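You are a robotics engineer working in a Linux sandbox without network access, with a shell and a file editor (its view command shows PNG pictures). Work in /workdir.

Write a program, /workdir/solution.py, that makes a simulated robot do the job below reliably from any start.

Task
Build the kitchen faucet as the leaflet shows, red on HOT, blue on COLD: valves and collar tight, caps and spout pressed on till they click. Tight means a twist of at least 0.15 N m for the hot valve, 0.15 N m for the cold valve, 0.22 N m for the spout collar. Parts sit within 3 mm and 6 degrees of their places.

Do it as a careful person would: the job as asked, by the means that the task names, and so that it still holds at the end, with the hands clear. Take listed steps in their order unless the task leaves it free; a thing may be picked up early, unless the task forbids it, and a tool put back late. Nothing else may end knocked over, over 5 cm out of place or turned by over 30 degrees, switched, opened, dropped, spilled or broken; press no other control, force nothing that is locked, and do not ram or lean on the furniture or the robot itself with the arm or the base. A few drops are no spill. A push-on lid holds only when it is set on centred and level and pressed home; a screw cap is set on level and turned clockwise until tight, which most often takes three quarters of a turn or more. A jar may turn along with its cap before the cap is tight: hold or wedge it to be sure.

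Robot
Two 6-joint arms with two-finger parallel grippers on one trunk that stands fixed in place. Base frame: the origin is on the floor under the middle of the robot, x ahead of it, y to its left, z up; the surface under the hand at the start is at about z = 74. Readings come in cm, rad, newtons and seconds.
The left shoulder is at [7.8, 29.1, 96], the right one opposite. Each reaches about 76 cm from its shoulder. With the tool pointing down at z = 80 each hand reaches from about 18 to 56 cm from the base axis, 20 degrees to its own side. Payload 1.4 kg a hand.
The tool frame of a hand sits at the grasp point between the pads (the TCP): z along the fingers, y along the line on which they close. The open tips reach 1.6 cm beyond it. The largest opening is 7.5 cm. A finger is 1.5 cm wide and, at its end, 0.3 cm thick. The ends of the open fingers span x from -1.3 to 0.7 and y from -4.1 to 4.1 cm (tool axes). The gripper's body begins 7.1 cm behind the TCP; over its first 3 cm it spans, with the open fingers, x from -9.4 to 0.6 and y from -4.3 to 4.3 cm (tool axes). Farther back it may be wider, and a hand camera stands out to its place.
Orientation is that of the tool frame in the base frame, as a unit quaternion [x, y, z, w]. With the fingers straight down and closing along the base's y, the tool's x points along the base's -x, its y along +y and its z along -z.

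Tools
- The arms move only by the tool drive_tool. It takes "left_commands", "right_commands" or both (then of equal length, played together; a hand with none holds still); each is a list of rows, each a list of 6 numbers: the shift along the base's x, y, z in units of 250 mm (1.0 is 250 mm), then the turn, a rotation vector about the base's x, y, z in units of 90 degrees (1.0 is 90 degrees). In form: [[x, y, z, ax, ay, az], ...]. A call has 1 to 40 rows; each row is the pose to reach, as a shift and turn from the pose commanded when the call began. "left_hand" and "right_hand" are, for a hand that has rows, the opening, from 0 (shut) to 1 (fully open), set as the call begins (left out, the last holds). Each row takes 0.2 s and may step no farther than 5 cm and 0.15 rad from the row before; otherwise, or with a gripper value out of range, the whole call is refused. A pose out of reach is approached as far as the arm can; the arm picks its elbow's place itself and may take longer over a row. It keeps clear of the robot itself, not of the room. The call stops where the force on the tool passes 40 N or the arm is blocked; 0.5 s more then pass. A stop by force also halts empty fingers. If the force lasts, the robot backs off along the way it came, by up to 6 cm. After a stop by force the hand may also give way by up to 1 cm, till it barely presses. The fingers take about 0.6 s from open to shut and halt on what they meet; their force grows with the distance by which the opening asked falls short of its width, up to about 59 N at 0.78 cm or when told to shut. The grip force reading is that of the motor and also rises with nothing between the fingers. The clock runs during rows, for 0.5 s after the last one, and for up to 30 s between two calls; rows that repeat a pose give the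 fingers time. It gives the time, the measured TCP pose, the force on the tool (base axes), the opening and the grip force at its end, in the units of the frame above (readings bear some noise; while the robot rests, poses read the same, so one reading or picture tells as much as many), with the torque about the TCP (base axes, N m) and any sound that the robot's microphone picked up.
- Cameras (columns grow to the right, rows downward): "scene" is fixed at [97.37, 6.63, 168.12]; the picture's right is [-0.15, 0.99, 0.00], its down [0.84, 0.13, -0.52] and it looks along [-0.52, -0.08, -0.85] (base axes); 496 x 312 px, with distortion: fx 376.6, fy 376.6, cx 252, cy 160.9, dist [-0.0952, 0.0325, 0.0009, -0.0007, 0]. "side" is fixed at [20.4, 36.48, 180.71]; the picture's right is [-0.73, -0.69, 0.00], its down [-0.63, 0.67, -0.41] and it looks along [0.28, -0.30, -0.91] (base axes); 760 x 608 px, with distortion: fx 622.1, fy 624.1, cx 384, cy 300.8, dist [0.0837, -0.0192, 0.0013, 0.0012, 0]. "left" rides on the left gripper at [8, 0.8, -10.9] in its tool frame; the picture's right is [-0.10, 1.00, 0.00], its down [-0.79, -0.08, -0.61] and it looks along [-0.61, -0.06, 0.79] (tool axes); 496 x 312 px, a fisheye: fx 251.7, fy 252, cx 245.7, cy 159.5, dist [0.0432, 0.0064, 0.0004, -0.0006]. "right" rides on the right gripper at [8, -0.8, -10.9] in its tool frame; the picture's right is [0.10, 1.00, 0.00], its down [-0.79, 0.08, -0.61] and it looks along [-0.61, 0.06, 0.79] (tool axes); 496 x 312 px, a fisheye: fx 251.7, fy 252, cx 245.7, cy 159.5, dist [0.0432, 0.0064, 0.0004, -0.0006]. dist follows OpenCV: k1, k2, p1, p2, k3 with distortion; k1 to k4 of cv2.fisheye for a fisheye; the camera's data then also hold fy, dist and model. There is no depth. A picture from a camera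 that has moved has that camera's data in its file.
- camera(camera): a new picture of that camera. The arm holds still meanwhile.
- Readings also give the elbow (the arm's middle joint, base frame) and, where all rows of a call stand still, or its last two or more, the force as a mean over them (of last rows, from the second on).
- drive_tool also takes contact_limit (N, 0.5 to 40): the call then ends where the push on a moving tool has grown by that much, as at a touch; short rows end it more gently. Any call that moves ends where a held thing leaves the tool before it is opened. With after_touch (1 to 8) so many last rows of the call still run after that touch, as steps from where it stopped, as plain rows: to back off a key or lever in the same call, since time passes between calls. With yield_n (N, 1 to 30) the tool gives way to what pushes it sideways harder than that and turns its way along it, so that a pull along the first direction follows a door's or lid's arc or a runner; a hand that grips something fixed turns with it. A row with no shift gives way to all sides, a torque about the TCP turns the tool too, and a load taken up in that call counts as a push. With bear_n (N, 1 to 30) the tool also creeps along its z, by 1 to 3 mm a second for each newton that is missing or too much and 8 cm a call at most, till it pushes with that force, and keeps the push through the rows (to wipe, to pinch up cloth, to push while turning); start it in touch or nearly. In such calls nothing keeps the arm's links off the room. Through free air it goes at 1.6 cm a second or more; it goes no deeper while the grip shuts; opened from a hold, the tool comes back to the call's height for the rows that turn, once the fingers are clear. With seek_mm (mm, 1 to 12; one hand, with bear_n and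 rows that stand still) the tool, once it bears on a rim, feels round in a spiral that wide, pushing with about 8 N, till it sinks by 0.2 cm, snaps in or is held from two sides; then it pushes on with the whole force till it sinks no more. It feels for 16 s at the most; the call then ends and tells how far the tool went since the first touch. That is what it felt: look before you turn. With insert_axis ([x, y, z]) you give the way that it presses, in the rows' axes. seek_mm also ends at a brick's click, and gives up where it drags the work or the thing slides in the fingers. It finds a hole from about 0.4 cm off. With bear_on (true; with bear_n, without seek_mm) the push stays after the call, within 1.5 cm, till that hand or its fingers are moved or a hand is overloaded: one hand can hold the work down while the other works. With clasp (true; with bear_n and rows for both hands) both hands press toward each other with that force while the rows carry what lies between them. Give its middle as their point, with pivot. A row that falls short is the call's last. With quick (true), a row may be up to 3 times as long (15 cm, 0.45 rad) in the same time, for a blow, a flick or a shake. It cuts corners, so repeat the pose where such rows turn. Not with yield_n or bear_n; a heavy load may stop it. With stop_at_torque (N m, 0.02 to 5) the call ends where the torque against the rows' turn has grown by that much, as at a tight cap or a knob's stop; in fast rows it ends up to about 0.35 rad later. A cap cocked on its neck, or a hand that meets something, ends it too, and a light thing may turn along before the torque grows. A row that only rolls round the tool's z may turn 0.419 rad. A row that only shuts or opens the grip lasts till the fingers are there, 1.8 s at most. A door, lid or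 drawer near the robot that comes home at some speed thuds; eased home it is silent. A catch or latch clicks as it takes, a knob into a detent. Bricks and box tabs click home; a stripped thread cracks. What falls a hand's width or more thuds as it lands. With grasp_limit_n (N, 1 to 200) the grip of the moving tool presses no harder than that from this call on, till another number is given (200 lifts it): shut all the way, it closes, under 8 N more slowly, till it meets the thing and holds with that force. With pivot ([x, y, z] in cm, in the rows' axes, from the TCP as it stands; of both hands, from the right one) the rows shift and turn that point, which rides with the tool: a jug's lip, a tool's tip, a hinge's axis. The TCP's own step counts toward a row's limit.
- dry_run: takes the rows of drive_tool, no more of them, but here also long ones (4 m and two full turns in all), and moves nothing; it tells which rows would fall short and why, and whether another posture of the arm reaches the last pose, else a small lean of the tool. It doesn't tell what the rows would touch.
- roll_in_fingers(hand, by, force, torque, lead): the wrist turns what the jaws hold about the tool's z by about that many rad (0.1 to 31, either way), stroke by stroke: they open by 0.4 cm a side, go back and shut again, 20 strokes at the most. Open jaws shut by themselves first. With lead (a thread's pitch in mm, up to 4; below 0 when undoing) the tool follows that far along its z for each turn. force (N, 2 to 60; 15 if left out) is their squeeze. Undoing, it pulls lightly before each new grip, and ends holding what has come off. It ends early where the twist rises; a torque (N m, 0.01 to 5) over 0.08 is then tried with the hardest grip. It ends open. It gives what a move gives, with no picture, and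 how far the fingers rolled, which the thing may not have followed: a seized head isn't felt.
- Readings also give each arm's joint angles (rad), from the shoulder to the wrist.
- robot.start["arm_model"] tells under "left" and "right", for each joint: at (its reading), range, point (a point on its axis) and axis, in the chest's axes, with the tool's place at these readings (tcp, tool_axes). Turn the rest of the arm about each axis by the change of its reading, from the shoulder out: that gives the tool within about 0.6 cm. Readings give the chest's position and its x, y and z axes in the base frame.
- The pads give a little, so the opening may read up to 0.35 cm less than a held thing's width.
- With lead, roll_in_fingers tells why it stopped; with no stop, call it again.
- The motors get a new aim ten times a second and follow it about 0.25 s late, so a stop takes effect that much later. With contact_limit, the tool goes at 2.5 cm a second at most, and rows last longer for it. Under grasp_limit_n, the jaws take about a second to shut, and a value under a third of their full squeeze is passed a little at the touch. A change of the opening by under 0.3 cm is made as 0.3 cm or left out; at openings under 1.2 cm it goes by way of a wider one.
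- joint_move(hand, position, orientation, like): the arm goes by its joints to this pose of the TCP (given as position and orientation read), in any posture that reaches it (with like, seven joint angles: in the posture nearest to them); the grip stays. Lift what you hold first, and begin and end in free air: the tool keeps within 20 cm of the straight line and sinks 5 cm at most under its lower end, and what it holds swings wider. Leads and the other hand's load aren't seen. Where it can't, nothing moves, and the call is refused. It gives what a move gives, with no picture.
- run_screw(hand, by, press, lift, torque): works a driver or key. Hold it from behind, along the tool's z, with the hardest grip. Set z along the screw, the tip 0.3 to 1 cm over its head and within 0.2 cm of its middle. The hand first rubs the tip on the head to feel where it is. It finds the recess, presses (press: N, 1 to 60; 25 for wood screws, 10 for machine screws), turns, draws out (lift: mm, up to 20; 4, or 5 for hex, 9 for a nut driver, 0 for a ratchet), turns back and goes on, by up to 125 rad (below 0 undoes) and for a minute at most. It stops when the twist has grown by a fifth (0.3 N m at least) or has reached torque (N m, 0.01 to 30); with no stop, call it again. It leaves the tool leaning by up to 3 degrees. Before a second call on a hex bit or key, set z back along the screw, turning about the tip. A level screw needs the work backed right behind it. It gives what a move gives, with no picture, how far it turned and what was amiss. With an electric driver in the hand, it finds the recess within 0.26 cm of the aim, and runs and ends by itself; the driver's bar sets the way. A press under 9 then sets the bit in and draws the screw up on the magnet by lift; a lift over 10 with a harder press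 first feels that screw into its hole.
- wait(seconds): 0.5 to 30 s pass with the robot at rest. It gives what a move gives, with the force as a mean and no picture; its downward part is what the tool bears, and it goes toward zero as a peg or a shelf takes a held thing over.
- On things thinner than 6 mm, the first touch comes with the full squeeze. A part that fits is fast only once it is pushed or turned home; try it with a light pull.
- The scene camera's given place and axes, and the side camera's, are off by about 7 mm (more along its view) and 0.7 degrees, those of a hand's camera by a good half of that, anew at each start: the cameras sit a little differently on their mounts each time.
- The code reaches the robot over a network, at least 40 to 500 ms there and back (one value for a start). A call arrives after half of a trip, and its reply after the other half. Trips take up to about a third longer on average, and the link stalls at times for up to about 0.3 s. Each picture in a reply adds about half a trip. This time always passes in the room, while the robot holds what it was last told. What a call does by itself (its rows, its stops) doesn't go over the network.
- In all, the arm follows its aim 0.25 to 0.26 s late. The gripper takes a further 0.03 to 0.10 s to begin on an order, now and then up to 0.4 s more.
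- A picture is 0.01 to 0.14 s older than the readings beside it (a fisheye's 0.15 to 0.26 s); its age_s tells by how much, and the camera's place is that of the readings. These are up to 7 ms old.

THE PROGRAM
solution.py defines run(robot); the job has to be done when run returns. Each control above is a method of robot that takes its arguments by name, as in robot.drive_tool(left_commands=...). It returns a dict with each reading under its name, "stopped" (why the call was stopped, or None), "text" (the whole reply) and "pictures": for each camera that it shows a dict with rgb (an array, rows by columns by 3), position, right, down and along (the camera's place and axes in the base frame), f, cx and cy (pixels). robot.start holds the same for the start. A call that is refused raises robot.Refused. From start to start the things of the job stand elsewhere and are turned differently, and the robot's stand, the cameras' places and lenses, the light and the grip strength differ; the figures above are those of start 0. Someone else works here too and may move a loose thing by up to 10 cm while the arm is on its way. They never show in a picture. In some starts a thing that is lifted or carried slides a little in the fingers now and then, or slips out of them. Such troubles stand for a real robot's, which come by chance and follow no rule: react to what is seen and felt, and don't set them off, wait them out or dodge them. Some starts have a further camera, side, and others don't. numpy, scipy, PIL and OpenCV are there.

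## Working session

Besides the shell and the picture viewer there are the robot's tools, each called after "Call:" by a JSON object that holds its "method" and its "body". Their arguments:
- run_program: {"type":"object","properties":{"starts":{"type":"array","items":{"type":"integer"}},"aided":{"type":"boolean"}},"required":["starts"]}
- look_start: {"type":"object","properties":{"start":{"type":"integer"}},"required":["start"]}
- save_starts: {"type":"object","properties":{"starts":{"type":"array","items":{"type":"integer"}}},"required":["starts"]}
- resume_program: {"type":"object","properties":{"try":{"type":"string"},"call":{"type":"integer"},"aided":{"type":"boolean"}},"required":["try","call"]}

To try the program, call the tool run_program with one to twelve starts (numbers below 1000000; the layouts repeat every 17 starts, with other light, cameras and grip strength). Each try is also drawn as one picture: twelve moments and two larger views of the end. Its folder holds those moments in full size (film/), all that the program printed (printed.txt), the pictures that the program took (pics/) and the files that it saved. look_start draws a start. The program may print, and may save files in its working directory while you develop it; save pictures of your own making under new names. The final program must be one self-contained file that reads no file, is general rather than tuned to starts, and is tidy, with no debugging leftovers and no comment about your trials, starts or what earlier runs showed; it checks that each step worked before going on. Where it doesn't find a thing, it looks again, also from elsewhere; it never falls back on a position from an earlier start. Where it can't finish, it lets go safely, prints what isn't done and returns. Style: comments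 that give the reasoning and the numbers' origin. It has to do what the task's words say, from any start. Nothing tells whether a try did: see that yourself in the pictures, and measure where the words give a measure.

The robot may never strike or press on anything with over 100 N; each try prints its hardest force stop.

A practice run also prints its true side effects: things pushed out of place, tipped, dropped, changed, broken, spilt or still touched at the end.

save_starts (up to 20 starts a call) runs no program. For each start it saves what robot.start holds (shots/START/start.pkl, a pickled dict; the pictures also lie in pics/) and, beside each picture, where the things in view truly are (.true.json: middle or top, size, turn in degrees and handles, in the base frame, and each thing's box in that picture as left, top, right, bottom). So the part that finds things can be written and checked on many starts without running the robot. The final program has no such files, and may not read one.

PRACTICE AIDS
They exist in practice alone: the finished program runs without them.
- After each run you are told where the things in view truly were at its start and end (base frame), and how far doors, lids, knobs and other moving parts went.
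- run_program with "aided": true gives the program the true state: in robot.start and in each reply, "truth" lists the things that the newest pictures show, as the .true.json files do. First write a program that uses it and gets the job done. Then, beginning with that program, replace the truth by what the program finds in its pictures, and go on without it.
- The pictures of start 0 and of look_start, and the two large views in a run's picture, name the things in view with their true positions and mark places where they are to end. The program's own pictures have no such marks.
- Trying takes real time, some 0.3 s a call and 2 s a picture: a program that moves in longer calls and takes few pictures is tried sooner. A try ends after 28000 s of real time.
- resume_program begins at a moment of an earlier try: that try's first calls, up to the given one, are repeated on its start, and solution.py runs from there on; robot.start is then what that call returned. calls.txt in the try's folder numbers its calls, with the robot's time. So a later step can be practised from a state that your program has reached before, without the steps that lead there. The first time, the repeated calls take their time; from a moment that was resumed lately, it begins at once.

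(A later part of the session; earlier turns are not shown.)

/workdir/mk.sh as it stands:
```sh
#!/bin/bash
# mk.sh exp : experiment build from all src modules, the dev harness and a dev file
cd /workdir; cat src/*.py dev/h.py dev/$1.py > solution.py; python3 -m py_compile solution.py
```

```bash
cd /workdir; for i in 53 54 55 56 57 58 59 60 61 62; do echo "== $i"; grep -n "Setback\|Giving\|survey" runs/030_start$i/log.txt | cut -c1-150; grep -c "sink" runs/030_start$i/log.txt; done; grep -n -B8 -A6 "didn't catch" runs/030_start53/log.txt | cut -c1-300 | head -40
```

```text
== 53
1:[87 110s] survey 28 faucet [0.32 0.31] True missing [] cpu 30
20:[158 235s] >> Setback: the fingers didn't catch the collar
41:[279 463s] >> Setback: dev drop
49:[430 729s] >> Setback: the spout is out of reach
56:[443 779s] >> Setback: the spout is out of reach
61:[450 809s] >> Setback: the spout is out of reach
66:[456 838s] >> Setback: the spout is out of reach
71:[462 867s] >> Setback: the spout is out of reach
76:[468 895s] >> Setback: the spout is out of reach
77:[468 895s] >> Giving up: it went wrong too often
3
== 54
2:[119 203s] survey 38 faucet [-0.63  0.05] True missing ['handle'] cpu 35
4
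== 55
1:[89 128s] survey 28 faucet [-0.84  1.1 ] True missing [] cpu 30
38:[291 490s] >> Setback: dev drop
45:[503 911s] >> Giving up: dev: too many searches
4
== 56
2:[122 202s] survey 39 faucet [-1.2   0.39] True missing [] cpu 37
30:[254 397s] >> Setback: stopped in row 12 (right hand): the held thing left the tool; the commanded pose is now the measured one
7
== 57
2:[124 194s] survey 40 faucet [ 0.51 -0.4 ] True missing ['collar'] cpu 39
37:[402 665s] >> Setback: dev drop
44:[522 896s] >> Setback: the spout isn't where it was
48:[564 956s] >> Giving up: dev: too many searches
3
== 58
1:[87 106s] survey 28 faucet [ 0.54 -0.95] True missing [] cpu 31
6
== 59
2:[149 252s] survey 48 faucet [-0.43  0.33] True missing [] cpu 37
41:[369 636s] >> Setback: dev drop
47:[631 1107s] >> Giving up: dev: too many searches
4
== 60
1:[87 132s] survey 28 faucet [-0.48  1.37] True missing [] cpu 29
30:[209 365s] >> Setback: the collar doesn't show where it should
8
== 61
1:[87 129s] survey 28 faucet [0.06 0.19] True missing [] cpu 30
26:[203 334s] >> Setback: stopped in row 7 (left hand): the held thing left the tool; the commanded pose is now the measured one
57:[401 710s] >> Setback: dev drop
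8
== 62
1:[87 106s] survey 28 faucet [-0.45  1.31] True missing [] cpu 31
8:[97 147s] >> Setback: the seal doesn't show where it should
12:[106 162s] >> Setback: the seal isn't where it was
12
11-[116 178s]    measure pic 35 d 0.25 off [-0.07  0.03] z 81.76 hold [-0.01 -1.15  1.65] ['0.52/115 0.47/53'] err [0.08 0.08 0.06] tilt 10/8 true [38.5, -5.3, 81.9] yaw 165.0
12-[121 182s]    measure pic 37 d 0.13 off [-0.15 -0.07] z 81.34 hold [ 0.07 -1.17  1.69] ['0.56/114 0.47/51'] err [-0.01  0.09  0.13] tilt 10/8 true [38.5, -5.4, 81.4] yaw 165.0
13-[131 191s]    sink 1.22 4.0 81.32/1 81.27/1 81.21/-0 80.94/-0 80.77/1 80.60/0 80.45/3 80.43/5 foot [ 0.12 -0.2 ]
14-[142 200s]    check pic 39 True rating 0.80 0.52/92 0.46/60 off [-0.02 -0.04  0.06] err [-0.02 -0.04  0.06] tilt 0/0 true [38.5, -5.0, 78.6] yaw 172.0
15-[142 200s] STEP collar
16-[142 200s]    next_move collar right grip 0 cost 5.7 tilt 40>45 from [ 25.15 -28.11  75.74] rest (array([ 24.71, -46.82,  74.  ]), np.True_)
17-[149 216s]    inspect pic 41 0.96 0.36/226 0.39/172 moved [0.21 0.03 0.02] err [ 0.12 -0.07  0.06] tilt 90/90 true [24.7, -28.2, 75.7] yaw -165.0
18-[149 216s]    next_move collar right grip 0 cost 5.2 tilt 40>45 from [ 25.36 -28.08  75.76] rest (array([ 24.71, -46.82,  74.  ]), np.True_)
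19:[158 235s]    take SETBACK the fingers didn't catch the collar
20:[158 235s] >> Setback: the fingers didn't catch the collar
21-[158 235s] STEP collar
22-[158 235s]    next_move collar right grip 0 cost 4.5 tilt 8>0 from [ 25.36 -28.08  75.76] rest (array([27.17, 14.11, 75.7 ]), np.False_)
23-[164 251s]    inspect pic 44 1.09 0.49/215 0.35/217 moved [-0.47  1.11 -0.04] err [ 0.06 -0.15  0.02] tilt 90/90 true [24.3, -27.0, 75.7] yaw 154.0
24-[164 251s]    next_move collar right grip 0 cost 2.6 tilt 30>60 from [ 24.88 -26.97  75.72] rest None
25-[172 265s]    take pic 45 0.35/218 0.49/215 0.44/265 width 3.28 force 56.9 hold [2.91 0.08 2.28]
26-[179 278s]    measure pic 47 d 0.51 off [-0.44 -0.25] z 82.46 hold [ 3.29 -0.02  2.1 ] ['0.50/229 0.28/123', '0.49/229 0.31/124'] err [-0.01 -0.03  0.16] tilt 1/1 true [38.1, -5.2, 84.7] yaw -133.0
```

```bash
cd /workdir; cat src/65_grips.py
```

```text
# ------------------------------------------------------------------ ways to hold the parts

PAD = np.array([0.05, 0.0, 0.7])     # the point between the pads that is brought onto a part
TILT_STEP = math.radians(7.5)
TILTS = TILT_STEP * np.arange(-24, 24)


class Grip:
    """A place on a part for the pads, which close along its y on that width. Only a grip that
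    builds is steady enough to put the part in; the others serve to move it on the table.
    tilts (rad) is the range in which the tool may lean, if the part's shape doesn't tell that,
    and offer is how the part is held off line as it goes in."""

    def __init__(self, place, width, cost=0.0, builds=True, tilts=None, offer=np.eye(4)):
        self.place, self.width, self.cost, self.builds, self.tilts, self.offer = place, width, cost, builds, tilts, offer
        self.opening = min(width + 2.0, FULL_OPENING)
        self.tools = place @ pointing(0, TILTS) @ shift(*-PAD)

    def holds(self, opening):
        """Whether shut fingers with this opening have the part as meant; the pads give a little."""
        return max(self.width - 0.75, EMPTY) < opening < self.width + 0.5


class Handling:
    """A kind's outline as an obstacle, its grips, and how many turns of it are alike to the hand."""

    def __init__(self, kind, grips, alike=24, solids=None):
        radii, heights = np.hypot(*kind.body[:, :2].T), kind.body[:, 2]
        self.kind, self.grips = kind, grips
        self.solids = solids or [drum(np.eye(4), radii.max() + 0.1, 0, heights.max() + 0.1)]
        self.spins = spin(Z, np.arange(alike) * 2 * math.pi / alike)
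        self.points = kind.body[np.unique(np.round(kind.body / 0.5), axis=0, return_index=True)[1]]
        # Let go at under half the lean at which it would topple, a standing part rocks back.
        self.lean = min(0.45 * math.atan2(radii[heights < 0.2].max(), heights.mean()), 3 * TILT_STEP)
        self.barred = {grip: self.barred_tilts(grip) for grip in grips}

    def barred_tilts(self, grip):
        """The tilts at which the shutting hand would meet a thicker piece of the part first."""
        if grip.tilts is not None:
            return (TILTS < grip.tilts[0]) | (TILTS > grip.tilts[1])
        return np.array([Fingers(grip.width + 0.3, tool).contains(self.points).any() for tool in grip.tools])

    def clear_way(self, tool):
        """How far a hand at this pose, in the part's frame, has to draw back to be clear of the part."""
        x, y, z = carry(inverse(tool), self.points).T
        return np.clip(TIP + 2.0 - z[(np.abs(y) < 4.5) & (x > -6) & (x < 2)].min(), 4.0, 9.0)


def end_to_end(length, cost):
    return Grip(shift(z=length / 2) @ spin(X, math.pi / 2), length, cost, builds=False)


def on_arc(angle, turn):
    """A grip on the spout's arc, angle from its top toward the outlet. The farther it is from
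    the foot, the more the push that seats the spout twists it in the fingers."""
    lever = ARC_RADIUS * (1 + math.sin(angle))
    return Grip(shift(-lever, 0, ARC_HEIGHT + ARC_RADIUS * math.cos(angle)) @ spin(Z, turn), 1.8, (lever / 9) ** 2)


def by_wall(side, builds):
    """The soft seal only stays round if it is pinched by its wall, with one fingertip in its hole.
    It is offered to its post with its free side low and a little beyond, to hook in behind that.
    A hand that leans far reaches farther, but can't do this."""
    return Grip(shift(0, 1.385 * side, 1.1), 0.63, builds=builds, tilts=(-0.01, 0.55) if builds else (0.55, 0.95),
                offer=shift(y=-0.25 * side) @ spin(X, 0.18 * side))


def valve_handling(kind):
    return Handling(kind, [Grip(shift(z=5.1), 0.7), Grip(shift(z=1.55), 2.9, 0.7, builds=False), end_to_end(6.7, 2.5)],
                    solids=[drum(np.eye(4), 1.5, 0, 3.7), drum(np.eye(4), 0.7, 3.7, 6.7)])


def cap_handling(kind):
    """A cap is put on held high, or the fingertips would land on the handle before it clicks."""
    return Handling(kind, [Grip(shift(z=1.35), 1.94), Grip(shift(z=0.5), 1.94, 0.5, builds=False)])


HANDLING = {each.kind: each for each in [
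    Handling(WASHER, [Grip(shift(z=2.25), 0.54), Grip(shift(z=0.5), 1.84, 1.0, builds=False)]),
    valve_handling(HOT_VALVE), valve_handling(COLD_VALVE),
    Handling(SHROUD, [Grip(shift(z=2.3), 4.2)]),
    # A handle is held by two opposite balls; in a tight place, by the nearest one alone.
    Handling(HANDLE, [Grip(shift(z=0.8), 6.0)] + [Grip(shift(-2.58, 0, 0.8) @ spin(Z, turn), 1.24, 1.5, builds=False, tilts=(0.0, 1.1))
                                                  for turn in (-0.35, 0.0, 0.35)], alike=4),
    cap_handling(HOT_CAP), cap_handling(COLD_CAP),
    Handling(SEAL, [by_wall(side, builds) for builds in (True, False) for side in (-1, 1)]),
    Handling(COLLAR, [Grip(shift(z=3.3), 3.3), end_to_end(4.8, 1.5)]),
    Handling(SPOUT, [on_arc(angle, 0) for angle in (-0.6, -0.15, 0.35, 0.8)] + [on_arc(-0.6, math.pi)]
             + [Grip(shift(z=6.5) @ spin(Z, turn), 1.8, 1.5) for turn in (-math.pi / 2, math.pi / 2)], alike=1,
             solids=[drum(np.eye(4), 1.1, 0, 13), block(shift(-ARC_RADIUS), 6.4, 0.9, 13, 17.1),
                     drum(shift(-2 * ARC_RADIUS), 1.1, 8.7, 13)])]}


def solids_of(things):
    return [solid for thing in things for solid in placed(thing.pose, HANDLING[thing.shape].solids)]


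def upright(pose):
    return abs(pose[2, 2]) > 0.8


# ------------------------------------------------------------------ choosing a way

class Move:
    """A part's way from one place to the next: the tool's poses where it takes it and lets go,
    and the pose in which it then rests, which is None if that is its place in the faucet."""

    def __init__(self, cost=np.inf, arm=None, grip=None, pick=None, put=None, rest=None):
        self.cost, self.arm, self.grip, self.pick, self.put, self.rest = cost, arm, grip, pick, put, rest


class Planner:
    """Finds the next move that brings a part nearer to its goal.

    Where no grip suits both its place and the goal, the part is set down on the way: standing
    if that can be done, else lying but better turned. solids[arm] is what an arm must keep
    clear of, and shunned are tool poses at which something went wrong before."""

    RESTAGING = 1.5      # the cost of setting a part down and taking it anew

    def __init__(self, kind, scene, solids, shunned):
        self.kind, self.handling, self.scene, self.solids, self.shunned = kind, HANDLING[kind], scene, solids, shunned
        self.ways = [(arm, grip) for arm in solids for grip in self.handling.grips]

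    def reaches(self, arm, grip, pose, wanted, askews=(0.0,), lift=3.0, on_ground=True):
        """For each wanted tilt of the grip: the least cost of having the hand on a part at this
        pose, and the tool's pose for it. A lying part may be taken askew; it swivels as the fingers shut."""
        tools = pose @ self.handling.spins[:, None] @ (grip.tools if on_ground else grip.offer @ grip.tools)
        pads = carry(tools, [PAD])[..., 0, :]
        askew = np.reshape(askews, (-1, 1, 1))
        tools = shift(*np.moveaxis(pads, -1, 0)) @ spin(Z, askew) @ shift(*np.moveaxis(-pads, -1, 0)) @ tools
        costs = 3 * askew ** 2 + 4 * tools[..., 2, 1] ** 2
        able = wanted & (tools[..., 2, 2] < -0.35) & (np.abs(tools[..., 2, 1]) < 0.6)
        able[able] = arm.room(tools[able]) > 0.04
        some = tools[able]
        if on_ground:       # the fingertips stay 2 mm over it, so the pads may have to go higher on the part
            tips = carry(some, hand_shape(arm.side, grip.opening)[0][:, :3])
            rise = np.maximum((self.scene.ground(tips) + 0.2 - tips[..., 2]).max(-1, initial=0), 0)
            tools[able] = some = raised(some, rise)
            costs[able] += np.where(rise < 1.0, 3 * rise ** 2, np.inf)
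        way = np.array([some, backed(some, 2.5), backed(some, 5.0), raised(some, lift)])
        costs[able] += np.array([1, 0.5, 0.3, 0.3]) @ strain(arm, way, grip.opening, self.solids[arm])
        costs[able] += 0.15 * solve_joints(arm.side, some)[0][:, 5] ** 2      # other things alike, the wrist stays straight
        for bad in self.shunned:
            costs[able] += 3 * np.exp(-(angle_between(bad, some) / 0.4) ** 2 - ((place_of(some) - place_of(bad)) ** 2).sum(1) / 9)
        if len(askews) > 1:
            able &= costs < 12
            local = inverse(tools[able]) @ pose
            able[able] = ~np.any([Fingers(grip.opening - 0.4, shift(z=-back)).contains(carry(local, self.handling.points)).any(-1)
                                  for back in (0, 1.5, 3)], axis=0)
        costs = np.where(able, costs, np.inf).reshape(-1, len(TILTS))
        best = costs.argmin(0), np.arange(len(TILTS))
        return costs[best], tools.reshape(-1, len(TILTS), 4, 4)[best]

    def builds(self, goal, lift):
        """For each arm, grip and tilt, the move's end that puts the part in at the goal."""
        ends = {}
        for arm, grip in self.ways:
            costs, tools = self.reaches(arm, grip, goal, ~self.handling.barred[grip] & grip.builds, lift=lift, on_ground=False)
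            # With the fingers nearly upright the push goes straight through the grip. Leaning
            # backward, the hand sees the part end-on and stands in the other one's view.
            costs = costs + 2 * (TILTS - 0.15) ** 2 + 8 * np.minimum(TILTS, 0) ** 2
            ends[arm, grip] = [Move(cost, put=tool) for cost, tool in zip(costs, tools)]
        return ends

    def best(self, pose, ends, askews=(0.0,)):
        """The cheapest move that begins with the part at this pose and has one of these ends."""
        moves = [Move()]
        for arm, grip in self.ways:
            onward = np.array([end.cost for end in ends[arm, grip]])
            costs, tools = self.reaches(arm, grip, pose, np.isfinite(onward), askews)
            k = np.argmin(costs + onward)
            end = ends[arm, grip][k]
            moves.append(Move(costs[k] + onward[k] + grip.cost, arm, grip, tools[k], end.put, end.rest))
        return min(moves, key=lambda move: move.cost)

    def widened(self, ends, rests, keep=True):
        """The ends that leave the part at one of the rests for a further move, and the given ones if kept."""
        wider = {way: [move if keep else Move() for move in moves] for way, moves in ends.items()}
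        for rest in rests:
            onward = self.best(rest, ends).cost + self.RESTAGING
            most = int((self.handling.lean if upright(rest) else 3 * TILT_STEP) / TILT_STEP + 0.1)
            for arm, grip in self.ways if onward < 20 else []:
                free = ~self.handling.barred[grip]
                costs, tools = self.reaches(arm, grip, rest, free)
                # Held at a neighbouring tilt, the part is let go leaning and drops into its rest.
                for k, lean in itertools.product(np.flatnonzero(costs < 20), range(-most, most + 1)):
                    held, cost = (k + lean) % len(TILTS), onward + costs[k] + 0.4 * lean ** 2
                    if free[held] and cost < wider[arm, grip][held].cost:
                        wider[arm, grip][held] = Move(cost, put=tools[k], rest=rest)
        return wider

    def plan(self, pose, goal, lift, spots, for_later=False):
        """The first move of the best way to the goal; for later, that one has to end on the table."""
        askews = (0.0,) if upright(pose) else np.radians([0, 15, -15, 30, -30])
        standing = [shift(*spot) for spot in spots if self.kind is not SPOUT]
        lying = [shift(*spot) @ spin(Z, yaw) @ rest for spot in spots[:4] for yaw in np.arange(8) * math.pi / 4
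                 for rest in self.kind.rests if not upright(rest)]
        ends = self.builds(goal, lift)
        if for_later:
            return self.best(pose, self.widened(ends, standing, keep=False), askews)
        for rests, good_enough in (([], 2.5), (standing, 7.0), (lying, np.inf)):
            ends = self.widened(ends, rests)
            move = self.best(pose, ends, askews)
            if move.cost < good_enough:
                break
        return move


def free_spots(scene, solids, count=9):
    """Places on the table, well apart, that have room round them and are handy for an arm or both."""
    places = carry(scene.faucet.pose, [(x, y, TABLE) for x in np.arange(-22, 20, 1.5) for y in np.arange(-42, 43, 1.5)])
    room = np.min([solid.gap(places + 1.0 * UP) for solid in solids], axis=0)
    spans = np.linalg.norm(places[:, None, :2] - [arm_base(side)[:2] for side in SIDES.values()], axis=-1)
    worth = np.minimum(room, 8) - 0.15 * np.abs(spans.min(1) - 34) - 0.1 * np.maximum(spans.max(1) - 45, 0).clip(0, 15)
    worth -= 0.25 * np.maximum(14 - scene.to_edge(places), 0)
    worth[(room < 4) | (places[:, 0] < 22)] = -np.inf
    spots = []
    while len(spots) < count and worth.max() > -np.inf:
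        spots.append(places[worth.argmax()])
        worth[np.linalg.norm(places - spots[-1], axis=1) < 7] = -np.inf
    return spots
```

```bash
cd /workdir; cat dev/g3.py; ./mk.sh g3; python3 -c "import ast;ast.parse(open('solution.py').read())"; rm -rf src_old10; cp -r src src_old10; ls v/cache* | tr '\n' ' '; df -h /workdir | tail -1
```

```text
FRESH[0]=True
run=guarded(run)
v/cache0.pkl v/cache1.pkl v/cache10.pkl v/cache17.pkl v/cache18.pkl v/cache2.pkl v/cache21.pkl v/cache23.pkl v/cache25.pkl v/cache26.pkl v/cache27.pkl v/cache28.pkl v/cache29.pkl v/cache3.pkl v/cache30.pkl v/cache31.pkl v/cache32.pkl v/cache33.pkl v/cache34.pkl v/cache35.pkl v/cache36.pkl v/cache37.pkl v/cache38.pkl v/cache39.pkl v/cache4.pkl v/cache40.pkl v/cache41.pkl v/cache42.pkl v/cache43.pkl v/cache46.pkl v/cache5.pkl v/cache51.pkl v/cache52.pkl v/cache53.pkl v/cache54.pkl v/cache55.pkl v/cache56.pkl v/cache57.pkl v/cache58.pkl v/cache59.pkl v/cache6.pkl v/cache60.pkl v/cache61.pkl v/cache62.pkl v/cache7.pkl v/cache8.pkl /dev/vda        252G  7.1G   75G   9% /
```

Call:
{"method": "run_program", "body": {"starts": [63,64,65,66,67,68,69,70,71,72,73,74], "aided": true}}

```text
start 63: the program ran to its end; ended at 3037 s after 1670 calls; force stops 0; side effects: none; picture: runs/031_start63/film.png
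truly, at the start (base frame, cm): jumper washer middle [37.3, 24.4, 75.4], turned 73.0 degrees; valve shroud middle [39.2, 15.4, 76.6], turned 154.0 degrees; cross handle middle [33.7, -3.9, 74.8], turned -87.0 degrees; jumper washer middle [40.1, 41.8, 75.4], turned 43.0 degrees; valve shroud middle [44.4, 2.9, 76.6], turned 134.0 degrees; cross handle middle [42.5, -9.3, 74.8], turned 22.0 degrees; spout seal middle [48.1, -24.4, 75.2], turned 166.0 degrees; hot valve middle [42.8, 25.8, 75.3], turned 89.0 degrees; hot index cap middle [38.4, 4.3, 74.8], turned 133.0 degrees; cold valve middle [31.1, 16.5, 75.3], turned 171.0 degrees; cold index cap middle [60.7, 22.4, 74.8], turned -74.0 degrees; spout collar middle [65.0, -13.9, 75.7], turned -117.0 degrees; swan neck spout middle [49.3, -31.5, 83.5], turned -86.0 degrees; spout board middle [48.2, -28.6, 75.6], turned -86.0 degrees; valve board middle [56.5, 34.0, 75.2], turned -90.0 degrees
truly, at the end (base frame, cm): jumper washer middle [53.5, -5.2, 80.2], turned 49.0 degrees; valve shroud middle [39.2, 15.4, 76.6], turned 154.0 degrees; cross handle middle [33.7, -3.9, 74.8], turned -87.0 degrees; jumper washer middle [53.5, 15.2, 80.2], turned 13.0 degrees; valve shroud middle [44.4, 2.9, 76.6], turned 134.0 degrees; cross handle middle [42.5, -9.3, 74.8], turned 22.0 degrees; spout seal middle [48.1, -24.4, 75.2], turned 166.0 degrees; hot valve middle [53.6, -5.2, 82.7], turned 92.0 degrees; hot index cap middle [38.4, 4.3, 74.8], turned 133.0 degrees; cold valve middle [31.1, 16.5, 75.3], turned 171.0 degrees; cold index cap middle [60.7, 22.4, 74.8], turned -74.0 degrees; spout collar middle [65.0, -13.9, 75.7], turned -117.0 degrees; swan neck spout middle [49.3, -31.5, 83.5], turned -86.0 degrees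; spout board middle [48.2, -28.6, 75.6], turned -86.0 degrees; valve board middle [56.5, 34.0, 75.2], turned -90.0 degrees
Setback: the hot valve doesn't get tight
Setback: the hot valve doesn't get tight
Setback: the hot valve doesn't get tight
Setback: the hot valve doesn't get tight
Setback: the hot valve doesn't get tight
Setback: the hot valve doesn't get tight
Setback: the hot valve doesn't get tight
Giving up: it went wrong too often
Not done: hot valve, cold valve, hot shroud, cold shroud, hot handle, cold handle, hot cap

start 64: the program ran to its end; ended at 2110 s after 1131 calls; force stops 0; side effects: none; picture: runs/031_start64/film.png
truly, at the start (base frame, cm): jumper washer middle [59.0, 13.8, 75.4], turned -20.0 degrees; valve shroud middle [35.8, 22.9, 76.6], turned -103.0 degrees; cross handle middle [45.0, 6.2, 74.8], turned -171.0 degrees; jumper washer middle [42.1, 25.9, 75.4], turned 132.0 degrees; valve shroud middle [37.9, 36.8, 76.6], turned -150.0 degrees; cross handle middle [41.6, -16.5, 74.8], turned 32.0 degrees; spout seal middle [42.4, 0.5, 74.2], turned -100.0 degrees; hot valve middle [63.4, -7.5, 75.3], turned -25.0 degrees; hot index cap middle [38.6, -28.0, 74.8], turned -129.0 degrees; cold valve middle [28.1, 21.9, 75.3], turned -171.0 degrees; cold index cap middle [37.2, 10.1, 74.8], turned 95.0 degrees; spout collar middle [44.0, 14.1, 75.7], turned 41.0 degrees; swan neck spout middle [58.5, -41.1, 83.5], turned -105.0 degrees; valve board middle [56.5, 24.0, 75.2], turned -90.0 degrees
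truly, at the end (base frame, cm): jumper washer middle [53.5, -15.2, 80.2], turned -35.0 degrees; valve shroud middle [53.6, -15.1, 81.0], turned -152.0 degrees; cross handle middle [53.5, 5.2, 84.4], turned 178.0 degrees; jumper washer middle [53.5, 5.2, 80.2], turned 100.0 degrees; valve shroud middle [53.5, 5.1, 81.0], turned 179.0 degrees; cross handle middle [53.5, -15.2, 84.4], turned 3.0 degrees; spout seal middle [53.5, -5.0, 78.6], turned -140.0 degrees; hot valve middle [53.5, 5.1, 82.8], turned 155.0 degrees; hot index cap middle [53.5, 5.1, 86.0], turned -97.0 degrees; cold valve middle [53.5, -15.2, 82.8], turned 136.0 degrees; cold index cap middle [53.5, -15.2, 86.0], turned 67.0 degrees; spout collar middle [53.5, -5.0, 81.3], turned 147.0 degrees; swan neck spout middle [48.0, -5.2, 90.1], turned -88.0 degrees; valve board middle [56.5, 24.0, 75.2], turned -90.0 degrees; spout board middle [58.4, -37.9, 75.6], turned -105.0 degrees
Setback: the shroud isn't where it was
Setback: stopped in row 3 (right hand): the held thing left the tool; the commanded pose i
The faucet is built.

start 65: the program ran to its end; ended at 2433 s after 1360 calls; force stops 0; side effects: none; picture: runs/031_start65/film.png
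truly, at the start (base frame, cm): jumper washer middle [33.4, 29.2, 75.4], turned 166.0 degrees; valve shroud middle [32.6, 20.8, 76.6], turned 109.0 degrees; cross handle middle [32.3, 3.9, 74.8], turned -94.0 degrees; jumper washer middle [53.9, 4.5, 75.4], turned -143.0 degrees; valve shroud middle [24.5, 29.7, 76.6], turned 96.0 degrees; cross handle middle [28.4, -27.7, 74.8], turned -130.0 degrees; spout seal middle [23.2, 2.8, 74.2], turned -90.0 degrees; hot valve middle [53.5, 16.0, 75.3], turned -26.0 degrees; hot index cap middle [47.9, -20.2, 74.8], turned 135.0 degrees; cold valve middle [24.4, 15.5, 75.3], turned 162.0 degrees; cold index cap middle [34.1, -7.2, 74.8], turned 60.0 degrees; spout collar middle [21.6, 8.8, 75.7], turned 173.0 degrees; swan neck spout middle [46.8, -36.5, 83.5], turned -104.0 degrees; valve board middle [46.5, 29.0, 75.2], turned -90.0 degrees; spout board middle [46.7, -33.4, 75.6], turned -104.0 degrees; faucet leaflet middle [71.6, 13.2, 87.3], turned -87.0 degrees
truly, at the end (base frame, cm): jumper washer middle [43.5, 10.2, 80.2], turned 139.0 degrees; valve shroud middle [43.5, -10.2, 81.0], turned 66.0 degrees; cross handle middle [43.5, 10.2, 84.4], turned 0.0 degrees; jumper washer middle [43.5, -10.1, 80.2], turned -155.0 degrees; valve shroud middle [43.5, 10.2, 81.0], turned 69.0 degrees; cross handle middle [43.5, -10.2, 84.4], turned -179.0 degrees; spout seal middle [43.5, 0.0, 78.6], turned -101.0 degrees; hot valve middle [43.5, 10.2, 82.8], turned -130.0 degrees; hot index cap middle [43.5, 10.2, 86.0], turned -55.0 degrees; cold valve middle [43.5, -10.2, 82.8], turned -150.0 degrees; cold index cap middle [43.5, -10.2, 86.0], turned 46.0 degrees; spout collar middle [43.5, 0.0, 81.3], turned -97.0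 degrees; swan neck spout middle [38.0, 0.0, 90.1], turned -90.0 degrees; valve board middle [46.5, 29.0, 75.2], turned -90.0 degrees; spout board middle [46.4, -33.3, 75.6], turned -104.0 degrees
Setback: the hot cap doesn't sit well
The faucet is built.

start 66: the program ran to its end; ended at 1731 s after 1141 calls; force stops 0; side effects: none; picture: runs/031_start66/film.png
truly, at the start (base frame, cm): jumper washer middle [57.2, 33.9, 75.4], turned -25.0 degrees; valve shroud middle [37.0, 34.2, 76.6], turned 122.0 degrees; cross handle middle [55.8, -7.2, 74.8], turned -117.0 degrees; jumper washer middle [24.4, 27.7, 75.4], turned 70.0 degrees; valve shroud middle [32.8, 23.4, 76.6], turned 2.0 degrees; cross handle middle [23.8, -10.5, 74.8], turned 73.0 degrees; spout seal middle [28.2, -21.1, 74.2], turned 28.0 degrees; hot valve middle [59.0, 28.7, 75.3], turned -180.0 degrees; hot index cap middle [28.9, 0.1, 74.8], turned 162.0 degrees; cold valve middle [48.0, 23.0, 76.3], turned -26.0 degrees; cold index cap middle [34.4, -13.1, 74.8], turned 2.0 degrees; spout collar middle [27.9, 13.9, 75.7], turned 33.0 degrees; swan neck spout middle [54.4, -32.5, 83.5], turned -90.0 degrees; valve board middle [45.5, 29.1, 75.2], turned -90.0 degrees; spout board middle [53.5, -29.5, 75.6], turned -90.0 degrees
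truly, at the end (base frame, cm): jumper washer middle [43.6, 10.1, 80.2], turned -53.0 degrees; valve shroud middle [43.5, 10.1, 81.0], turned 73.0 degrees; cross handle middle [43.5, 10.2, 84.4], turned -88.0 degrees; jumper washer middle [43.5, -10.2, 80.2], turned 116.0 degrees; valve shroud middle [43.5, -10.2, 81.0], turned 1.0 degrees; cross handle middle [43.5, -10.2, 84.4], turned 1.0 degrees; spout seal middle [43.5, 0.0, 78.6], turned 177.0 degrees; hot valve middle [43.5, 10.2, 82.8], turned -106.0 degrees; hot index cap middle [43.5, 10.2, 86.0], turned -168.0 degrees; cold valve middle [43.5, -10.2, 82.8], turned 150.0 degrees; cold index cap middle [43.5, -10.2, 86.0], turned -57.0 degrees; spout collar middle [43.5, 0.0, 81.3], turned 153.0 degrees; swan neck spout middle [38.0, -0.1, 90.1], turned -89.0 degrees; valve board middle [45.3, 28.9, 75.2], turned -91.0 degrees; spout board middle [53.4, -29.4, 75.6], turned -90.0 degrees
Setback: stopped in row 21 (right hand): the held thing left the tool; the commanded pose 
The faucet is built.

start 67: the program ran to its end; ended at 2428 s after 1633 calls; force stops 0; side effects: none; picture: runs/031_start67/film.png
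truly, at the start (base frame, cm): jumper washer middle [63.0, 21.3, 75.4], turned 58.0 degrees; valve shroud middle [39.8, 21.9, 76.6], turned -68.0 degrees; cross handle middle [41.3, -6.4, 74.8], turned 2.0 degrees; jumper washer middle [43.5, 29.5, 75.4], turned 111.0 degrees; valve shroud middle [41.1, 37.3, 76.6], turned 41.0 degrees; cross handle middle [33.6, -15.6, 74.8], turned -58.0 degrees; spout seal middle [32.7, -2.6, 74.2], turned -7.0 degrees; hot valve middle [54.5, 45.5, 75.3], turned 36.0 degrees; hot index cap middle [67.2, -10.7, 74.8], turned 96.0 degrees; cold valve middle [29.0, 20.0, 75.3], turned -94.0 degrees; cold index cap middle [39.1, 1.7, 74.8], turned 163.0 degrees; spout collar middle [39.6, 14.5, 75.7], turned -124.0 degrees; swan neck spout middle [56.9, -29.4, 83.5], turned -72.0 degrees; valve board middle [56.5, 34.0, 75.2], turned -90.0 degrees; spout board middle [55.2, -26.8, 75.6], turned -72.0 degrees
truly, at the end (base frame, cm): jumper washer middle [53.5, -5.2, 80.2], turned 42.0 degrees; valve shroud middle [53.5, -5.2, 81.0], turned -83.0 degrees; cross handle middle [53.5, 15.2, 84.4], turned 92.0 degrees; jumper washer middle [53.5, 15.1, 80.2], turned 90.0 degrees; valve shroud middle [53.5, 15.1, 81.0], turned 2.0 degrees; cross handle middle [53.5, -5.2, 84.4], turned -86.0 degrees; spout seal middle [53.5, 4.9, 78.6], turned 22.0 degrees; hot index cap middle [53.5, 15.1, 86.0], turned 124.0 degrees; cold valve middle [53.5, -5.2, 82.8], turned 151.0 degrees; cold index cap middle [53.5, -5.2, 86.0], turned 146.0 degrees; spout collar middle [53.5, 5.0, 81.3], turned 103.0 degrees; swan neck spout middle [48.0, 5.0, 90.1], turned -90.0 degrees; spout board middle [55.0, -26.8, 75.6], turned -73.0 degrees; valve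 board middle [56.5, 34.0, 75.2], turned -90.0 degrees
Setback: the collar is out of reach
Setback: the collar is out of reach
Setback: the collar isn't where it was
The faucet is built.

start 68: the program ran to its end; ended at 1846 s after 1339 calls; force stops 0; side effects: none; picture: runs/031_start68/film.png
truly, at the start (base frame, cm): jumper washer middle [47.2, 17.1, 75.4], turned 38.0 degrees; valve shroud middle [60.0, 43.0, 76.6], turned -166.0 degrees; cross handle middle [33.1, -19.2, 74.8], turned -92.0 degrees; jumper washer middle [49.6, 31.9, 75.4], turned 157.0 degrees; valve shroud middle [33.9, 35.2, 76.6], turned 42.0 degrees; cross handle middle [63.7, 2.5, 74.8], turned -162.0 degrees; spout seal middle [54.6, -19.0, 74.2], turned -76.0 degrees; hot valve middle [69.2, 14.2, 75.3], turned 27.0 degrees; hot index cap middle [58.4, -18.9, 74.8], turned 150.0 degrees; cold valve middle [29.1, 17.0, 75.3], turned 100.0 degrees; cold index cap middle [32.6, -4.6, 74.8], turned 77.0 degrees; spout collar middle [40.0, 24.6, 75.7], turned -15.0 degrees; swan neck spout middle [60.7, -36.0, 83.5], turned -78.0 degrees; valve board middle [56.5, 29.0, 75.2], turned -90.0 degrees; spout board middle [59.2, -33.2, 75.6], turned -78.0 degrees
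truly, at the end (base frame, cm): jumper washer middle [53.5, -10.2, 80.2], turned 8.0 degrees; valve shroud middle [53.5, 10.2, 81.0], turned 165.0 degrees; cross handle middle [53.5, -10.2, 84.4], turned 178.0 degrees; jumper washer middle [53.4, 10.2, 80.2], turned 127.0 degrees; valve shroud middle [53.6, -10.2, 81.0], turned -62.0 degrees; cross handle middle [53.5, 10.1, 84.4], turned -88.0 degrees; spout seal middle [53.4, 0.0, 78.6], turned -51.0 degrees; hot valve middle [53.5, 10.1, 82.8], turned 135.0 degrees; hot index cap middle [53.5, 10.1, 86.0], turned -179.0 degrees; cold valve middle [53.5, -10.2, 82.8], turned 135.0 degrees; cold index cap middle [53.5, -10.2, 86.0], turned 62.0 degrees; spout collar middle [53.5, 0.0, 81.3], turned 154.0 degrees; swan neck spout middle [48.0, -0.1, 90.1], turned -89.0 degrees; valve board middle [56.5, 29.0, 75.2], turned -90.0 degrees; spout board middle [58.9, -33.2, 75.6], turned -78.0 degrees
Setback: the handle doesn't show where it should
The faucet is built.

start 69: the program ran to its end; ended at 1620 s after 1109 calls; force stops 0; side effects: none; picture: runs/031_start69/film.png
truly, at the start (base frame, cm): jumper washer middle [34.0, 16.5, 75.4], turned -165.0 degrees; valve shroud middle [40.5, 27.2, 76.6], turned -21.0 degrees; cross handle middle [37.8, -12.5, 74.8], turned -20.0 degrees; jumper washer middle [68.9, 29.7, 75.4], turned -19.0 degrees; valve shroud middle [37.7, 40.7, 76.6], turned 148.0 degrees; cross handle middle [28.1, 0.1, 74.8], turned -65.0 degrees; spout seal middle [52.1, -17.0, 74.2], turned 128.0 degrees; hot valve middle [39.9, -1.2, 75.3], turned -71.0 degrees; hot index cap middle [35.3, 8.7, 74.8], turned -102.0 degrees; cold valve middle [32.4, 23.8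, 75.3], turned 109.0 degrees; cold index cap middle [41.8, 18.1, 74.8], turned 132.0 degrees; spout collar middle [27.0, -11.0, 75.7], turned 59.0 degrees; swan neck spout middle [44.0, -35.0, 83.5], turned -87.0 degrees; valve board middle [51.5, 29.0, 75.2], turned -90.0 degrees; spout board middle [43.0, -32.0, 75.6], turned -87.0 degrees
truly, at the end (base frame, cm): jumper washer middle [48.5, -10.2, 80.2], turned 170.0 degrees; valve shroud middle [48.6, -10.2, 81.0], turned -61.0 degrees; cross handle middle [48.5, -10.1, 84.4], turned -1.0 degrees; jumper washer middle [48.6, 10.1, 80.2], turned -48.0 degrees; valve shroud middle [48.5, 10.1, 81.0], turned 105.0 degrees; cross handle middle [48.5, 10.2, 84.4], turned 1.0 degrees; spout seal middle [48.5, 0.0, 78.6], turned -147.0 degrees; hot valve middle [48.5, 10.2, 82.8], turned 136.0 degrees; hot index cap middle [48.5, 10.2, 86.0], turned -99.0 degrees; cold valve middle [48.5, -10.2, 82.8], turned 134.0 degrees; cold index cap middle [48.5, -10.2, 86.0], turned 116.0 degrees; spout collar middle [48.5, 0.0, 81.3], turned 171.0 degrees; swan neck spout middle [43.0, -0.1, 90.1], turned -89.0 degrees; spout board middle [42.8, -32.0, 75.6], turned -87.0 degrees; valve board middle [51.5, 29.0, 75.2], turned -90.0 degrees
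Setback: the fingers didn't catch the seal
The faucet is built.

start 70: the program ran to its end; ended at 2332 s after 1307 calls; force stops 1, the hardest at 40 N; side effects: none; picture: runs/031_start70/film.png
truly, at the start (base frame, cm): jumper washer middle [32.2, 22.0, 75.4], turned -146.0 degrees; valve shroud middle [26.3, 26.6, 76.6], turned -107.0 degrees; cross handle middle [28.0, -5.8, 74.8], turned -90.0 degrees; jumper washer middle [50.6, 3.6, 75.4], turned -127.0 degrees; valve shroud middle [20.5, -4.6, 76.6], turned -111.0 degrees; cross handle middle [26.3, -17.6, 74.8], turned 41.0 degrees; spout seal middle [48.7, -22.4, 74.2], turned 147.0 degrees; hot valve middle [18.4, 14.5, 75.3], turned -132.0 degrees; hot index cap middle [28.4, 2.9, 74.8], turned -91.0 degrees; cold valve middle [47.8, 12.0, 75.3], turned -61.0 degrees; cold index cap middle [21.4, 2.5, 74.8], turned 34.0 degrees; spout collar middle [24.7, -28.2, 75.7], turned -165.0 degrees; swan neck spout middle [41.6, -39.0, 83.5], turned -95.0 degrees; valve board middle [41.5, 24.0, 75.2], turned -90.0 degrees; spout board middle [41.0, -36.0, 75.6], turned -95.0 degrees; faucet leaflet middle [65.6, 2.7, 87.3], turned -88.0 degrees
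truly, at the end (base frame, cm): jumper washer middle [38.5, 5.1, 80.2], turned -159.0 degrees; valve shroud middle [38.5, 5.1, 81.0], turned -77.0 degrees; cross handle middle [38.5, 5.2, 84.4], turned 0.0 degrees; jumper washer middle [38.5, -15.2, 80.2], turned -127.0 degrees; valve shroud middle [38.5, -15.2, 81.0], turned -50.0 degrees; cross handle middle [38.5, -15.2, 84.4], turned 89.0 degrees; spout seal middle [38.4, -5.0, 78.6], turned 154.0 degrees; hot index cap middle [38.5, 5.2, 86.0], turned -82.0 degrees; cold valve middle [38.5, -15.2, 82.8], turned -119.0 degrees; cold index cap middle [38.5, -15.2, 86.1], turned -26.0 degrees; spout collar middle [38.5, -5.0, 81.3], turned 60.0 degrees; swan neck spout middle [33.0, -5.0, 90.1], turned -90.0 degrees; spout board middle [40.9, -35.9, 75.6], turned -95.0 degrees; valve board middle [41.5, 24.0, 75.2], turned -90.0 degrees
Setback: stopped in row 6 (left hand): the held thing left the tool; the commanded pose is
Setback: stopped in row 8 (left hand): the held thing left the tool; the commanded pose is
Setback: stopped in row 8 (right hand): the held thing left the tool; the commanded pose i
Setback: stopped in row 3 (left hand): the held thing left the tool; the commanded pose is
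Setback: no clear way was found
The faucet is built.

start 71: the program ran to its end; ended at 1937 s after 1337 calls; force stops 0; side effects: none; picture: runs/031_start71/film.png
truly, at the start (base frame, cm): jumper washer middle [31.3, 25.9, 75.4], turned 54.0 degrees; valve shroud middle [55.0, 32.6, 76.6], turned 117.0 degrees; cross handle middle [24.3, -9.7, 74.8], turned -111.0 degrees; jumper washer middle [30.1, 1.4, 75.4], turned 74.0 degrees; valve shroud middle [34.6, 12.1, 76.6], turned 67.0 degrees; cross handle middle [21.6, 1.7, 74.8], turned 96.0 degrees; spout seal middle [38.1, -37.6, 74.2], turned 96.0 degrees; hot valve middle [23.2, 32.3, 75.3], turned -88.0 degrees; hot index cap middle [52.9, 2.0, 74.8], turned -111.0 degrees; cold valve middle [18.9, 23.2, 75.3], turned -172.0 degrees; cold index cap middle [55.4, -3.6, 74.8], turned 75.0 degrees; spout collar middle [24.8, 11.1, 75.7], turned -111.0 degrees; swan neck spout middle [50.4, -33.5, 83.5], turned -69.0 degrees; spout board middle [48.5, -31.0, 75.6], turned -69.0 degrees; valve board middle [46.5, 24.0, 75.2], turned -90.0 degrees
truly, at the end (base frame, cm): jumper washer middle [43.5, 5.2, 80.2], turned 40.0 degrees; valve shroud middle [43.5, 5.1, 81.0], turned 86.0 degrees; cross handle middle [43.5, -15.2, 84.4], turned -92.0 degrees; jumper washer middle [43.4, -15.2, 80.2], turned -47.0 degrees; valve shroud middle [43.5, -15.2, 81.0], turned 22.0 degrees; cross handle middle [43.5, 5.1, 84.4], turned 0.0 degrees; spout seal middle [43.5, -5.0, 78.6], turned -168.0 degrees; hot index cap middle [43.5, 5.2, 86.0], turned -96.0 degrees; cold index cap middle [43.5, -15.2, 86.0], turned 75.0 degrees; spout collar middle [43.5, -5.0, 81.3], turned 153.0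 degrees; swan neck spout middle [38.0, -5.1, 90.1], turned -89.0 degrees; valve board middle [46.5, 24.0, 75.2], turned -90.0 degrees; spout board middle [48.5, -31.0, 75.6], turned -69.0 degrees
Setback: the washer doesn't show where it should
The faucet is built.

start 72: the program ran to its end; ended at 1913 s after 1184 calls; force stops 0; side effects: none; picture: runs/031_start72/film.png
truly, at the start (base frame, cm): jumper washer middle [42.2, 32.3, 75.4], turned -42.0 degrees; valve shroud middle [20.2, 29.6, 76.6], turned -154.0 degrees; cross handle middle [30.8, -10.5, 74.8], turned 91.0 degrees; jumper washer middle [29.0, 23.8, 75.4], turned 175.0 degrees; valve shroud middle [33.4, 0.0, 76.6], turned -96.0 degrees; cross handle middle [28.7, 13.7, 74.8], turned 176.0 degrees; spout seal middle [25.0, -2.7, 74.2], turned -153.0 degrees; hot valve middle [61.9, 40.0, 75.3], turned 169.0 degrees; hot index cap middle [56.9, 5.2, 74.8], turned -58.0 degrees; cold valve middle [58.5, 11.2, 75.3], turned -167.0 degrees; cold index cap middle [20.2, 7.6, 74.8], turned -137.0 degrees; spout collar middle [55.1, 20.5, 75.7], turned -83.0 degrees; swan neck spout middle [39.9, -31.2, 83.5], turned -75.0 degrees; spout board middle [38.3, -28.5, 75.6], turned -75.0 degrees; valve board middle [53.6, 34.4, 75.2], turned -105.0 degrees
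truly, at the end (base frame, cm): jumper washer middle [43.5, 15.2, 80.2], turned -53.0 degrees; valve shroud middle [43.5, 15.1, 81.0], turned -168.0 degrees; cross handle middle [43.5, -5.2, 84.4], turned 0.0 degrees; valve shroud middle [43.5, -5.2, 81.0], turned -109.0 degrees; cross handle middle [43.5, 15.1, 84.4], turned -89.0 degrees; spout seal middle [43.5, 5.0, 78.6], turned -141.0 degrees; hot valve middle [43.5, 15.2, 82.8], turned -105.0 degrees; hot index cap middle [43.5, 15.2, 86.0], turned -74.0 degrees; cold valve middle [43.5, -5.2, 82.8], turned 45.0 degrees; cold index cap middle [43.5, -5.2, 86.0], turned 118.0 degrees; spout collar middle [43.5, 5.0, 81.3], turned 135.0 degrees; swan neck spout middle [38.0, 5.0, 90.1], turned -90.0 degrees; spout board middle [38.2, -28.5, 75.6], turned -75.0 degrees; valve board middle [53.6, 34.4, 75.2], turned -105.0 degrees
Setback: stopped in row 5 (left hand): the held thing left the tool; the commanded pose is
Setback: no clear way was found
The faucet is built.

start 73: the program ran to its end; ended at 2066 s after 1269 calls; force stops 0; side effects: none; picture: runs/031_start73/film.png
truly, at the start (base frame, cm): jumper washer middle [44.8, 12.0, 75.4], turned 30.0 degrees; valve shroud middle [34.8, 10.8, 76.6], turned -51.0 degrees; cross handle middle [40.2, -16.6, 74.8], turned -163.0 degrees; jumper washer middle [47.6, 30.0, 75.4], turned -95.0 degrees; valve shroud middle [40.4, 24.1, 76.6], turned 156.0 degrees; cross handle middle [44.6, -27.6, 74.8], turned 50.0 degrees; spout seal middle [63.6, -29.9, 75.2], turned -98.0 degrees; hot valve middle [61.5, 32.2, 75.3], turned 141.0 degrees; hot index cap middle [37.0, -34.8, 74.8], turned 173.0 degrees; cold valve middle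 [29.5, 29.7, 75.3], turned -44.0 degrees; cold index cap middle [61.2, -17.9, 74.8], turned -141.0 degrees; spout collar middle [39.6, -4.1, 75.7], turned -118.0 degrees; swan neck spout middle [67.7, -36.5, 83.5], turned -54.0 degrees; valve board middle [56.5, 24.2, 75.2], turned -83.0 degrees
truly, at the end (base frame, cm): jumper washer middle [53.5, -15.1, 80.2], turned 1.0 degrees; valve shroud middle [53.5, -15.1, 81.0], turned -92.0 degrees; cross handle middle [53.5, 5.2, 84.4], turned -88.0 degrees; valve shroud middle [53.5, 5.2, 81.0], turned 139.0 degrees; cross handle middle [53.5, -15.2, 84.4], turned 87.0 degrees; spout seal middle [53.5, -5.1, 78.6], turned -60.0 degrees; hot valve middle [53.5, 5.1, 82.8], turned 58.0 degrees; hot index cap middle [53.5, 5.1, 86.0], turned -127.0 degrees; cold valve middle [53.5, -15.2, 82.8], turned 90.0 degrees; cold index cap middle [53.5, -15.2, 86.0], turned -143.0 degrees; spout collar middle [53.5, -5.0, 81.3], turned -63.0 degrees; swan neck spout middle [48.0, -5.0, 90.1], turned -90.0 degrees; valve board middle [56.5, 24.2, 75.2], turned -83.0 degrees
The faucet is built.

start 74: the program ran to its end; ended at 2100 s after 1192 calls; force stops 0; side effects: none; picture: runs/031_start74/film.png
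truly, at the start (base frame, cm): jumper washer middle [57.0, 44.5, 75.4], turned 66.0 degrees; valve shroud middle [35.1, 39.2, 76.6], turned 4.0 degrees; cross handle middle [36.5, 7.5, 74.8], turned -141.0 degrees; jumper washer middle [42.5, 17.6, 75.4], turned 160.0 degrees; valve shroud middle [46.4, -4.2, 76.6], turned -47.0 degrees; cross handle middle [33.3, -5.7, 74.8], turned 163.0 degrees; spout seal middle [28.7, -19.2, 74.8], turned 45.0 degrees; hot valve middle [64.9, 36.6, 75.3], turned -123.0 degrees; hot index cap middle [43.1, 44.1, 74.8], turned 73.0 degrees; cold valve middle [51.7, 25.9, 75.4], turned -115.0 degrees; cold index cap middle [41.4, 32.8, 74.8], turned 35.0 degrees; spout collar middle [34.5, 27.1, 75.7], turned -7.0 degrees; swan neck spout middle [40.9, -26.7, 83.5], turned -89.0 degrees; spout board middle [40.0, -23.7, 75.6], turned -89.0 degrees; valve board middle [54.8, 33.2, 75.2], turned -96.0 degrees
truly, at the end (base frame, cm): jumper washer middle [53.4, 15.1, 80.2], turned 36.0 degrees; valve shroud middle [53.5, 15.2, 81.0], turned -28.0 degrees; cross handle middle [53.5, 15.2, 84.4], turned -87.0 degrees; jumper washer middle [53.4, -5.1, 80.2], turned 144.0 degrees; valve shroud middle [53.5, -5.1, 81.0], turned -17.0 degrees; cross handle middle [53.5, -5.1, 84.4], turned 88.0 degrees; spout seal middle [53.5, 5.0, 78.6], turned 104.0 degrees; hot valve middle [53.5, 15.1, 82.8], turned -91.0 degrees; hot index cap middle [53.5, 15.1, 86.0], turned 44.0 degrees; cold valve middle [53.5, -5.2, 82.8], turned 162.0 degrees; cold index cap middle [53.5, -5.2, 86.0], turned 2.0 degrees; spout collar middle [53.5, 5.0, 81.3], turned 157.0 degrees; swan neck spout middle [48.0, 5.0, 90.1], turned -90.0 degrees; spout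 board middle [39.7, -23.7, 75.6], turned -90.0 degrees; valve board middle [54.8, 33.2, 75.2], turned -96.0 degrees
The faucet is built.
```

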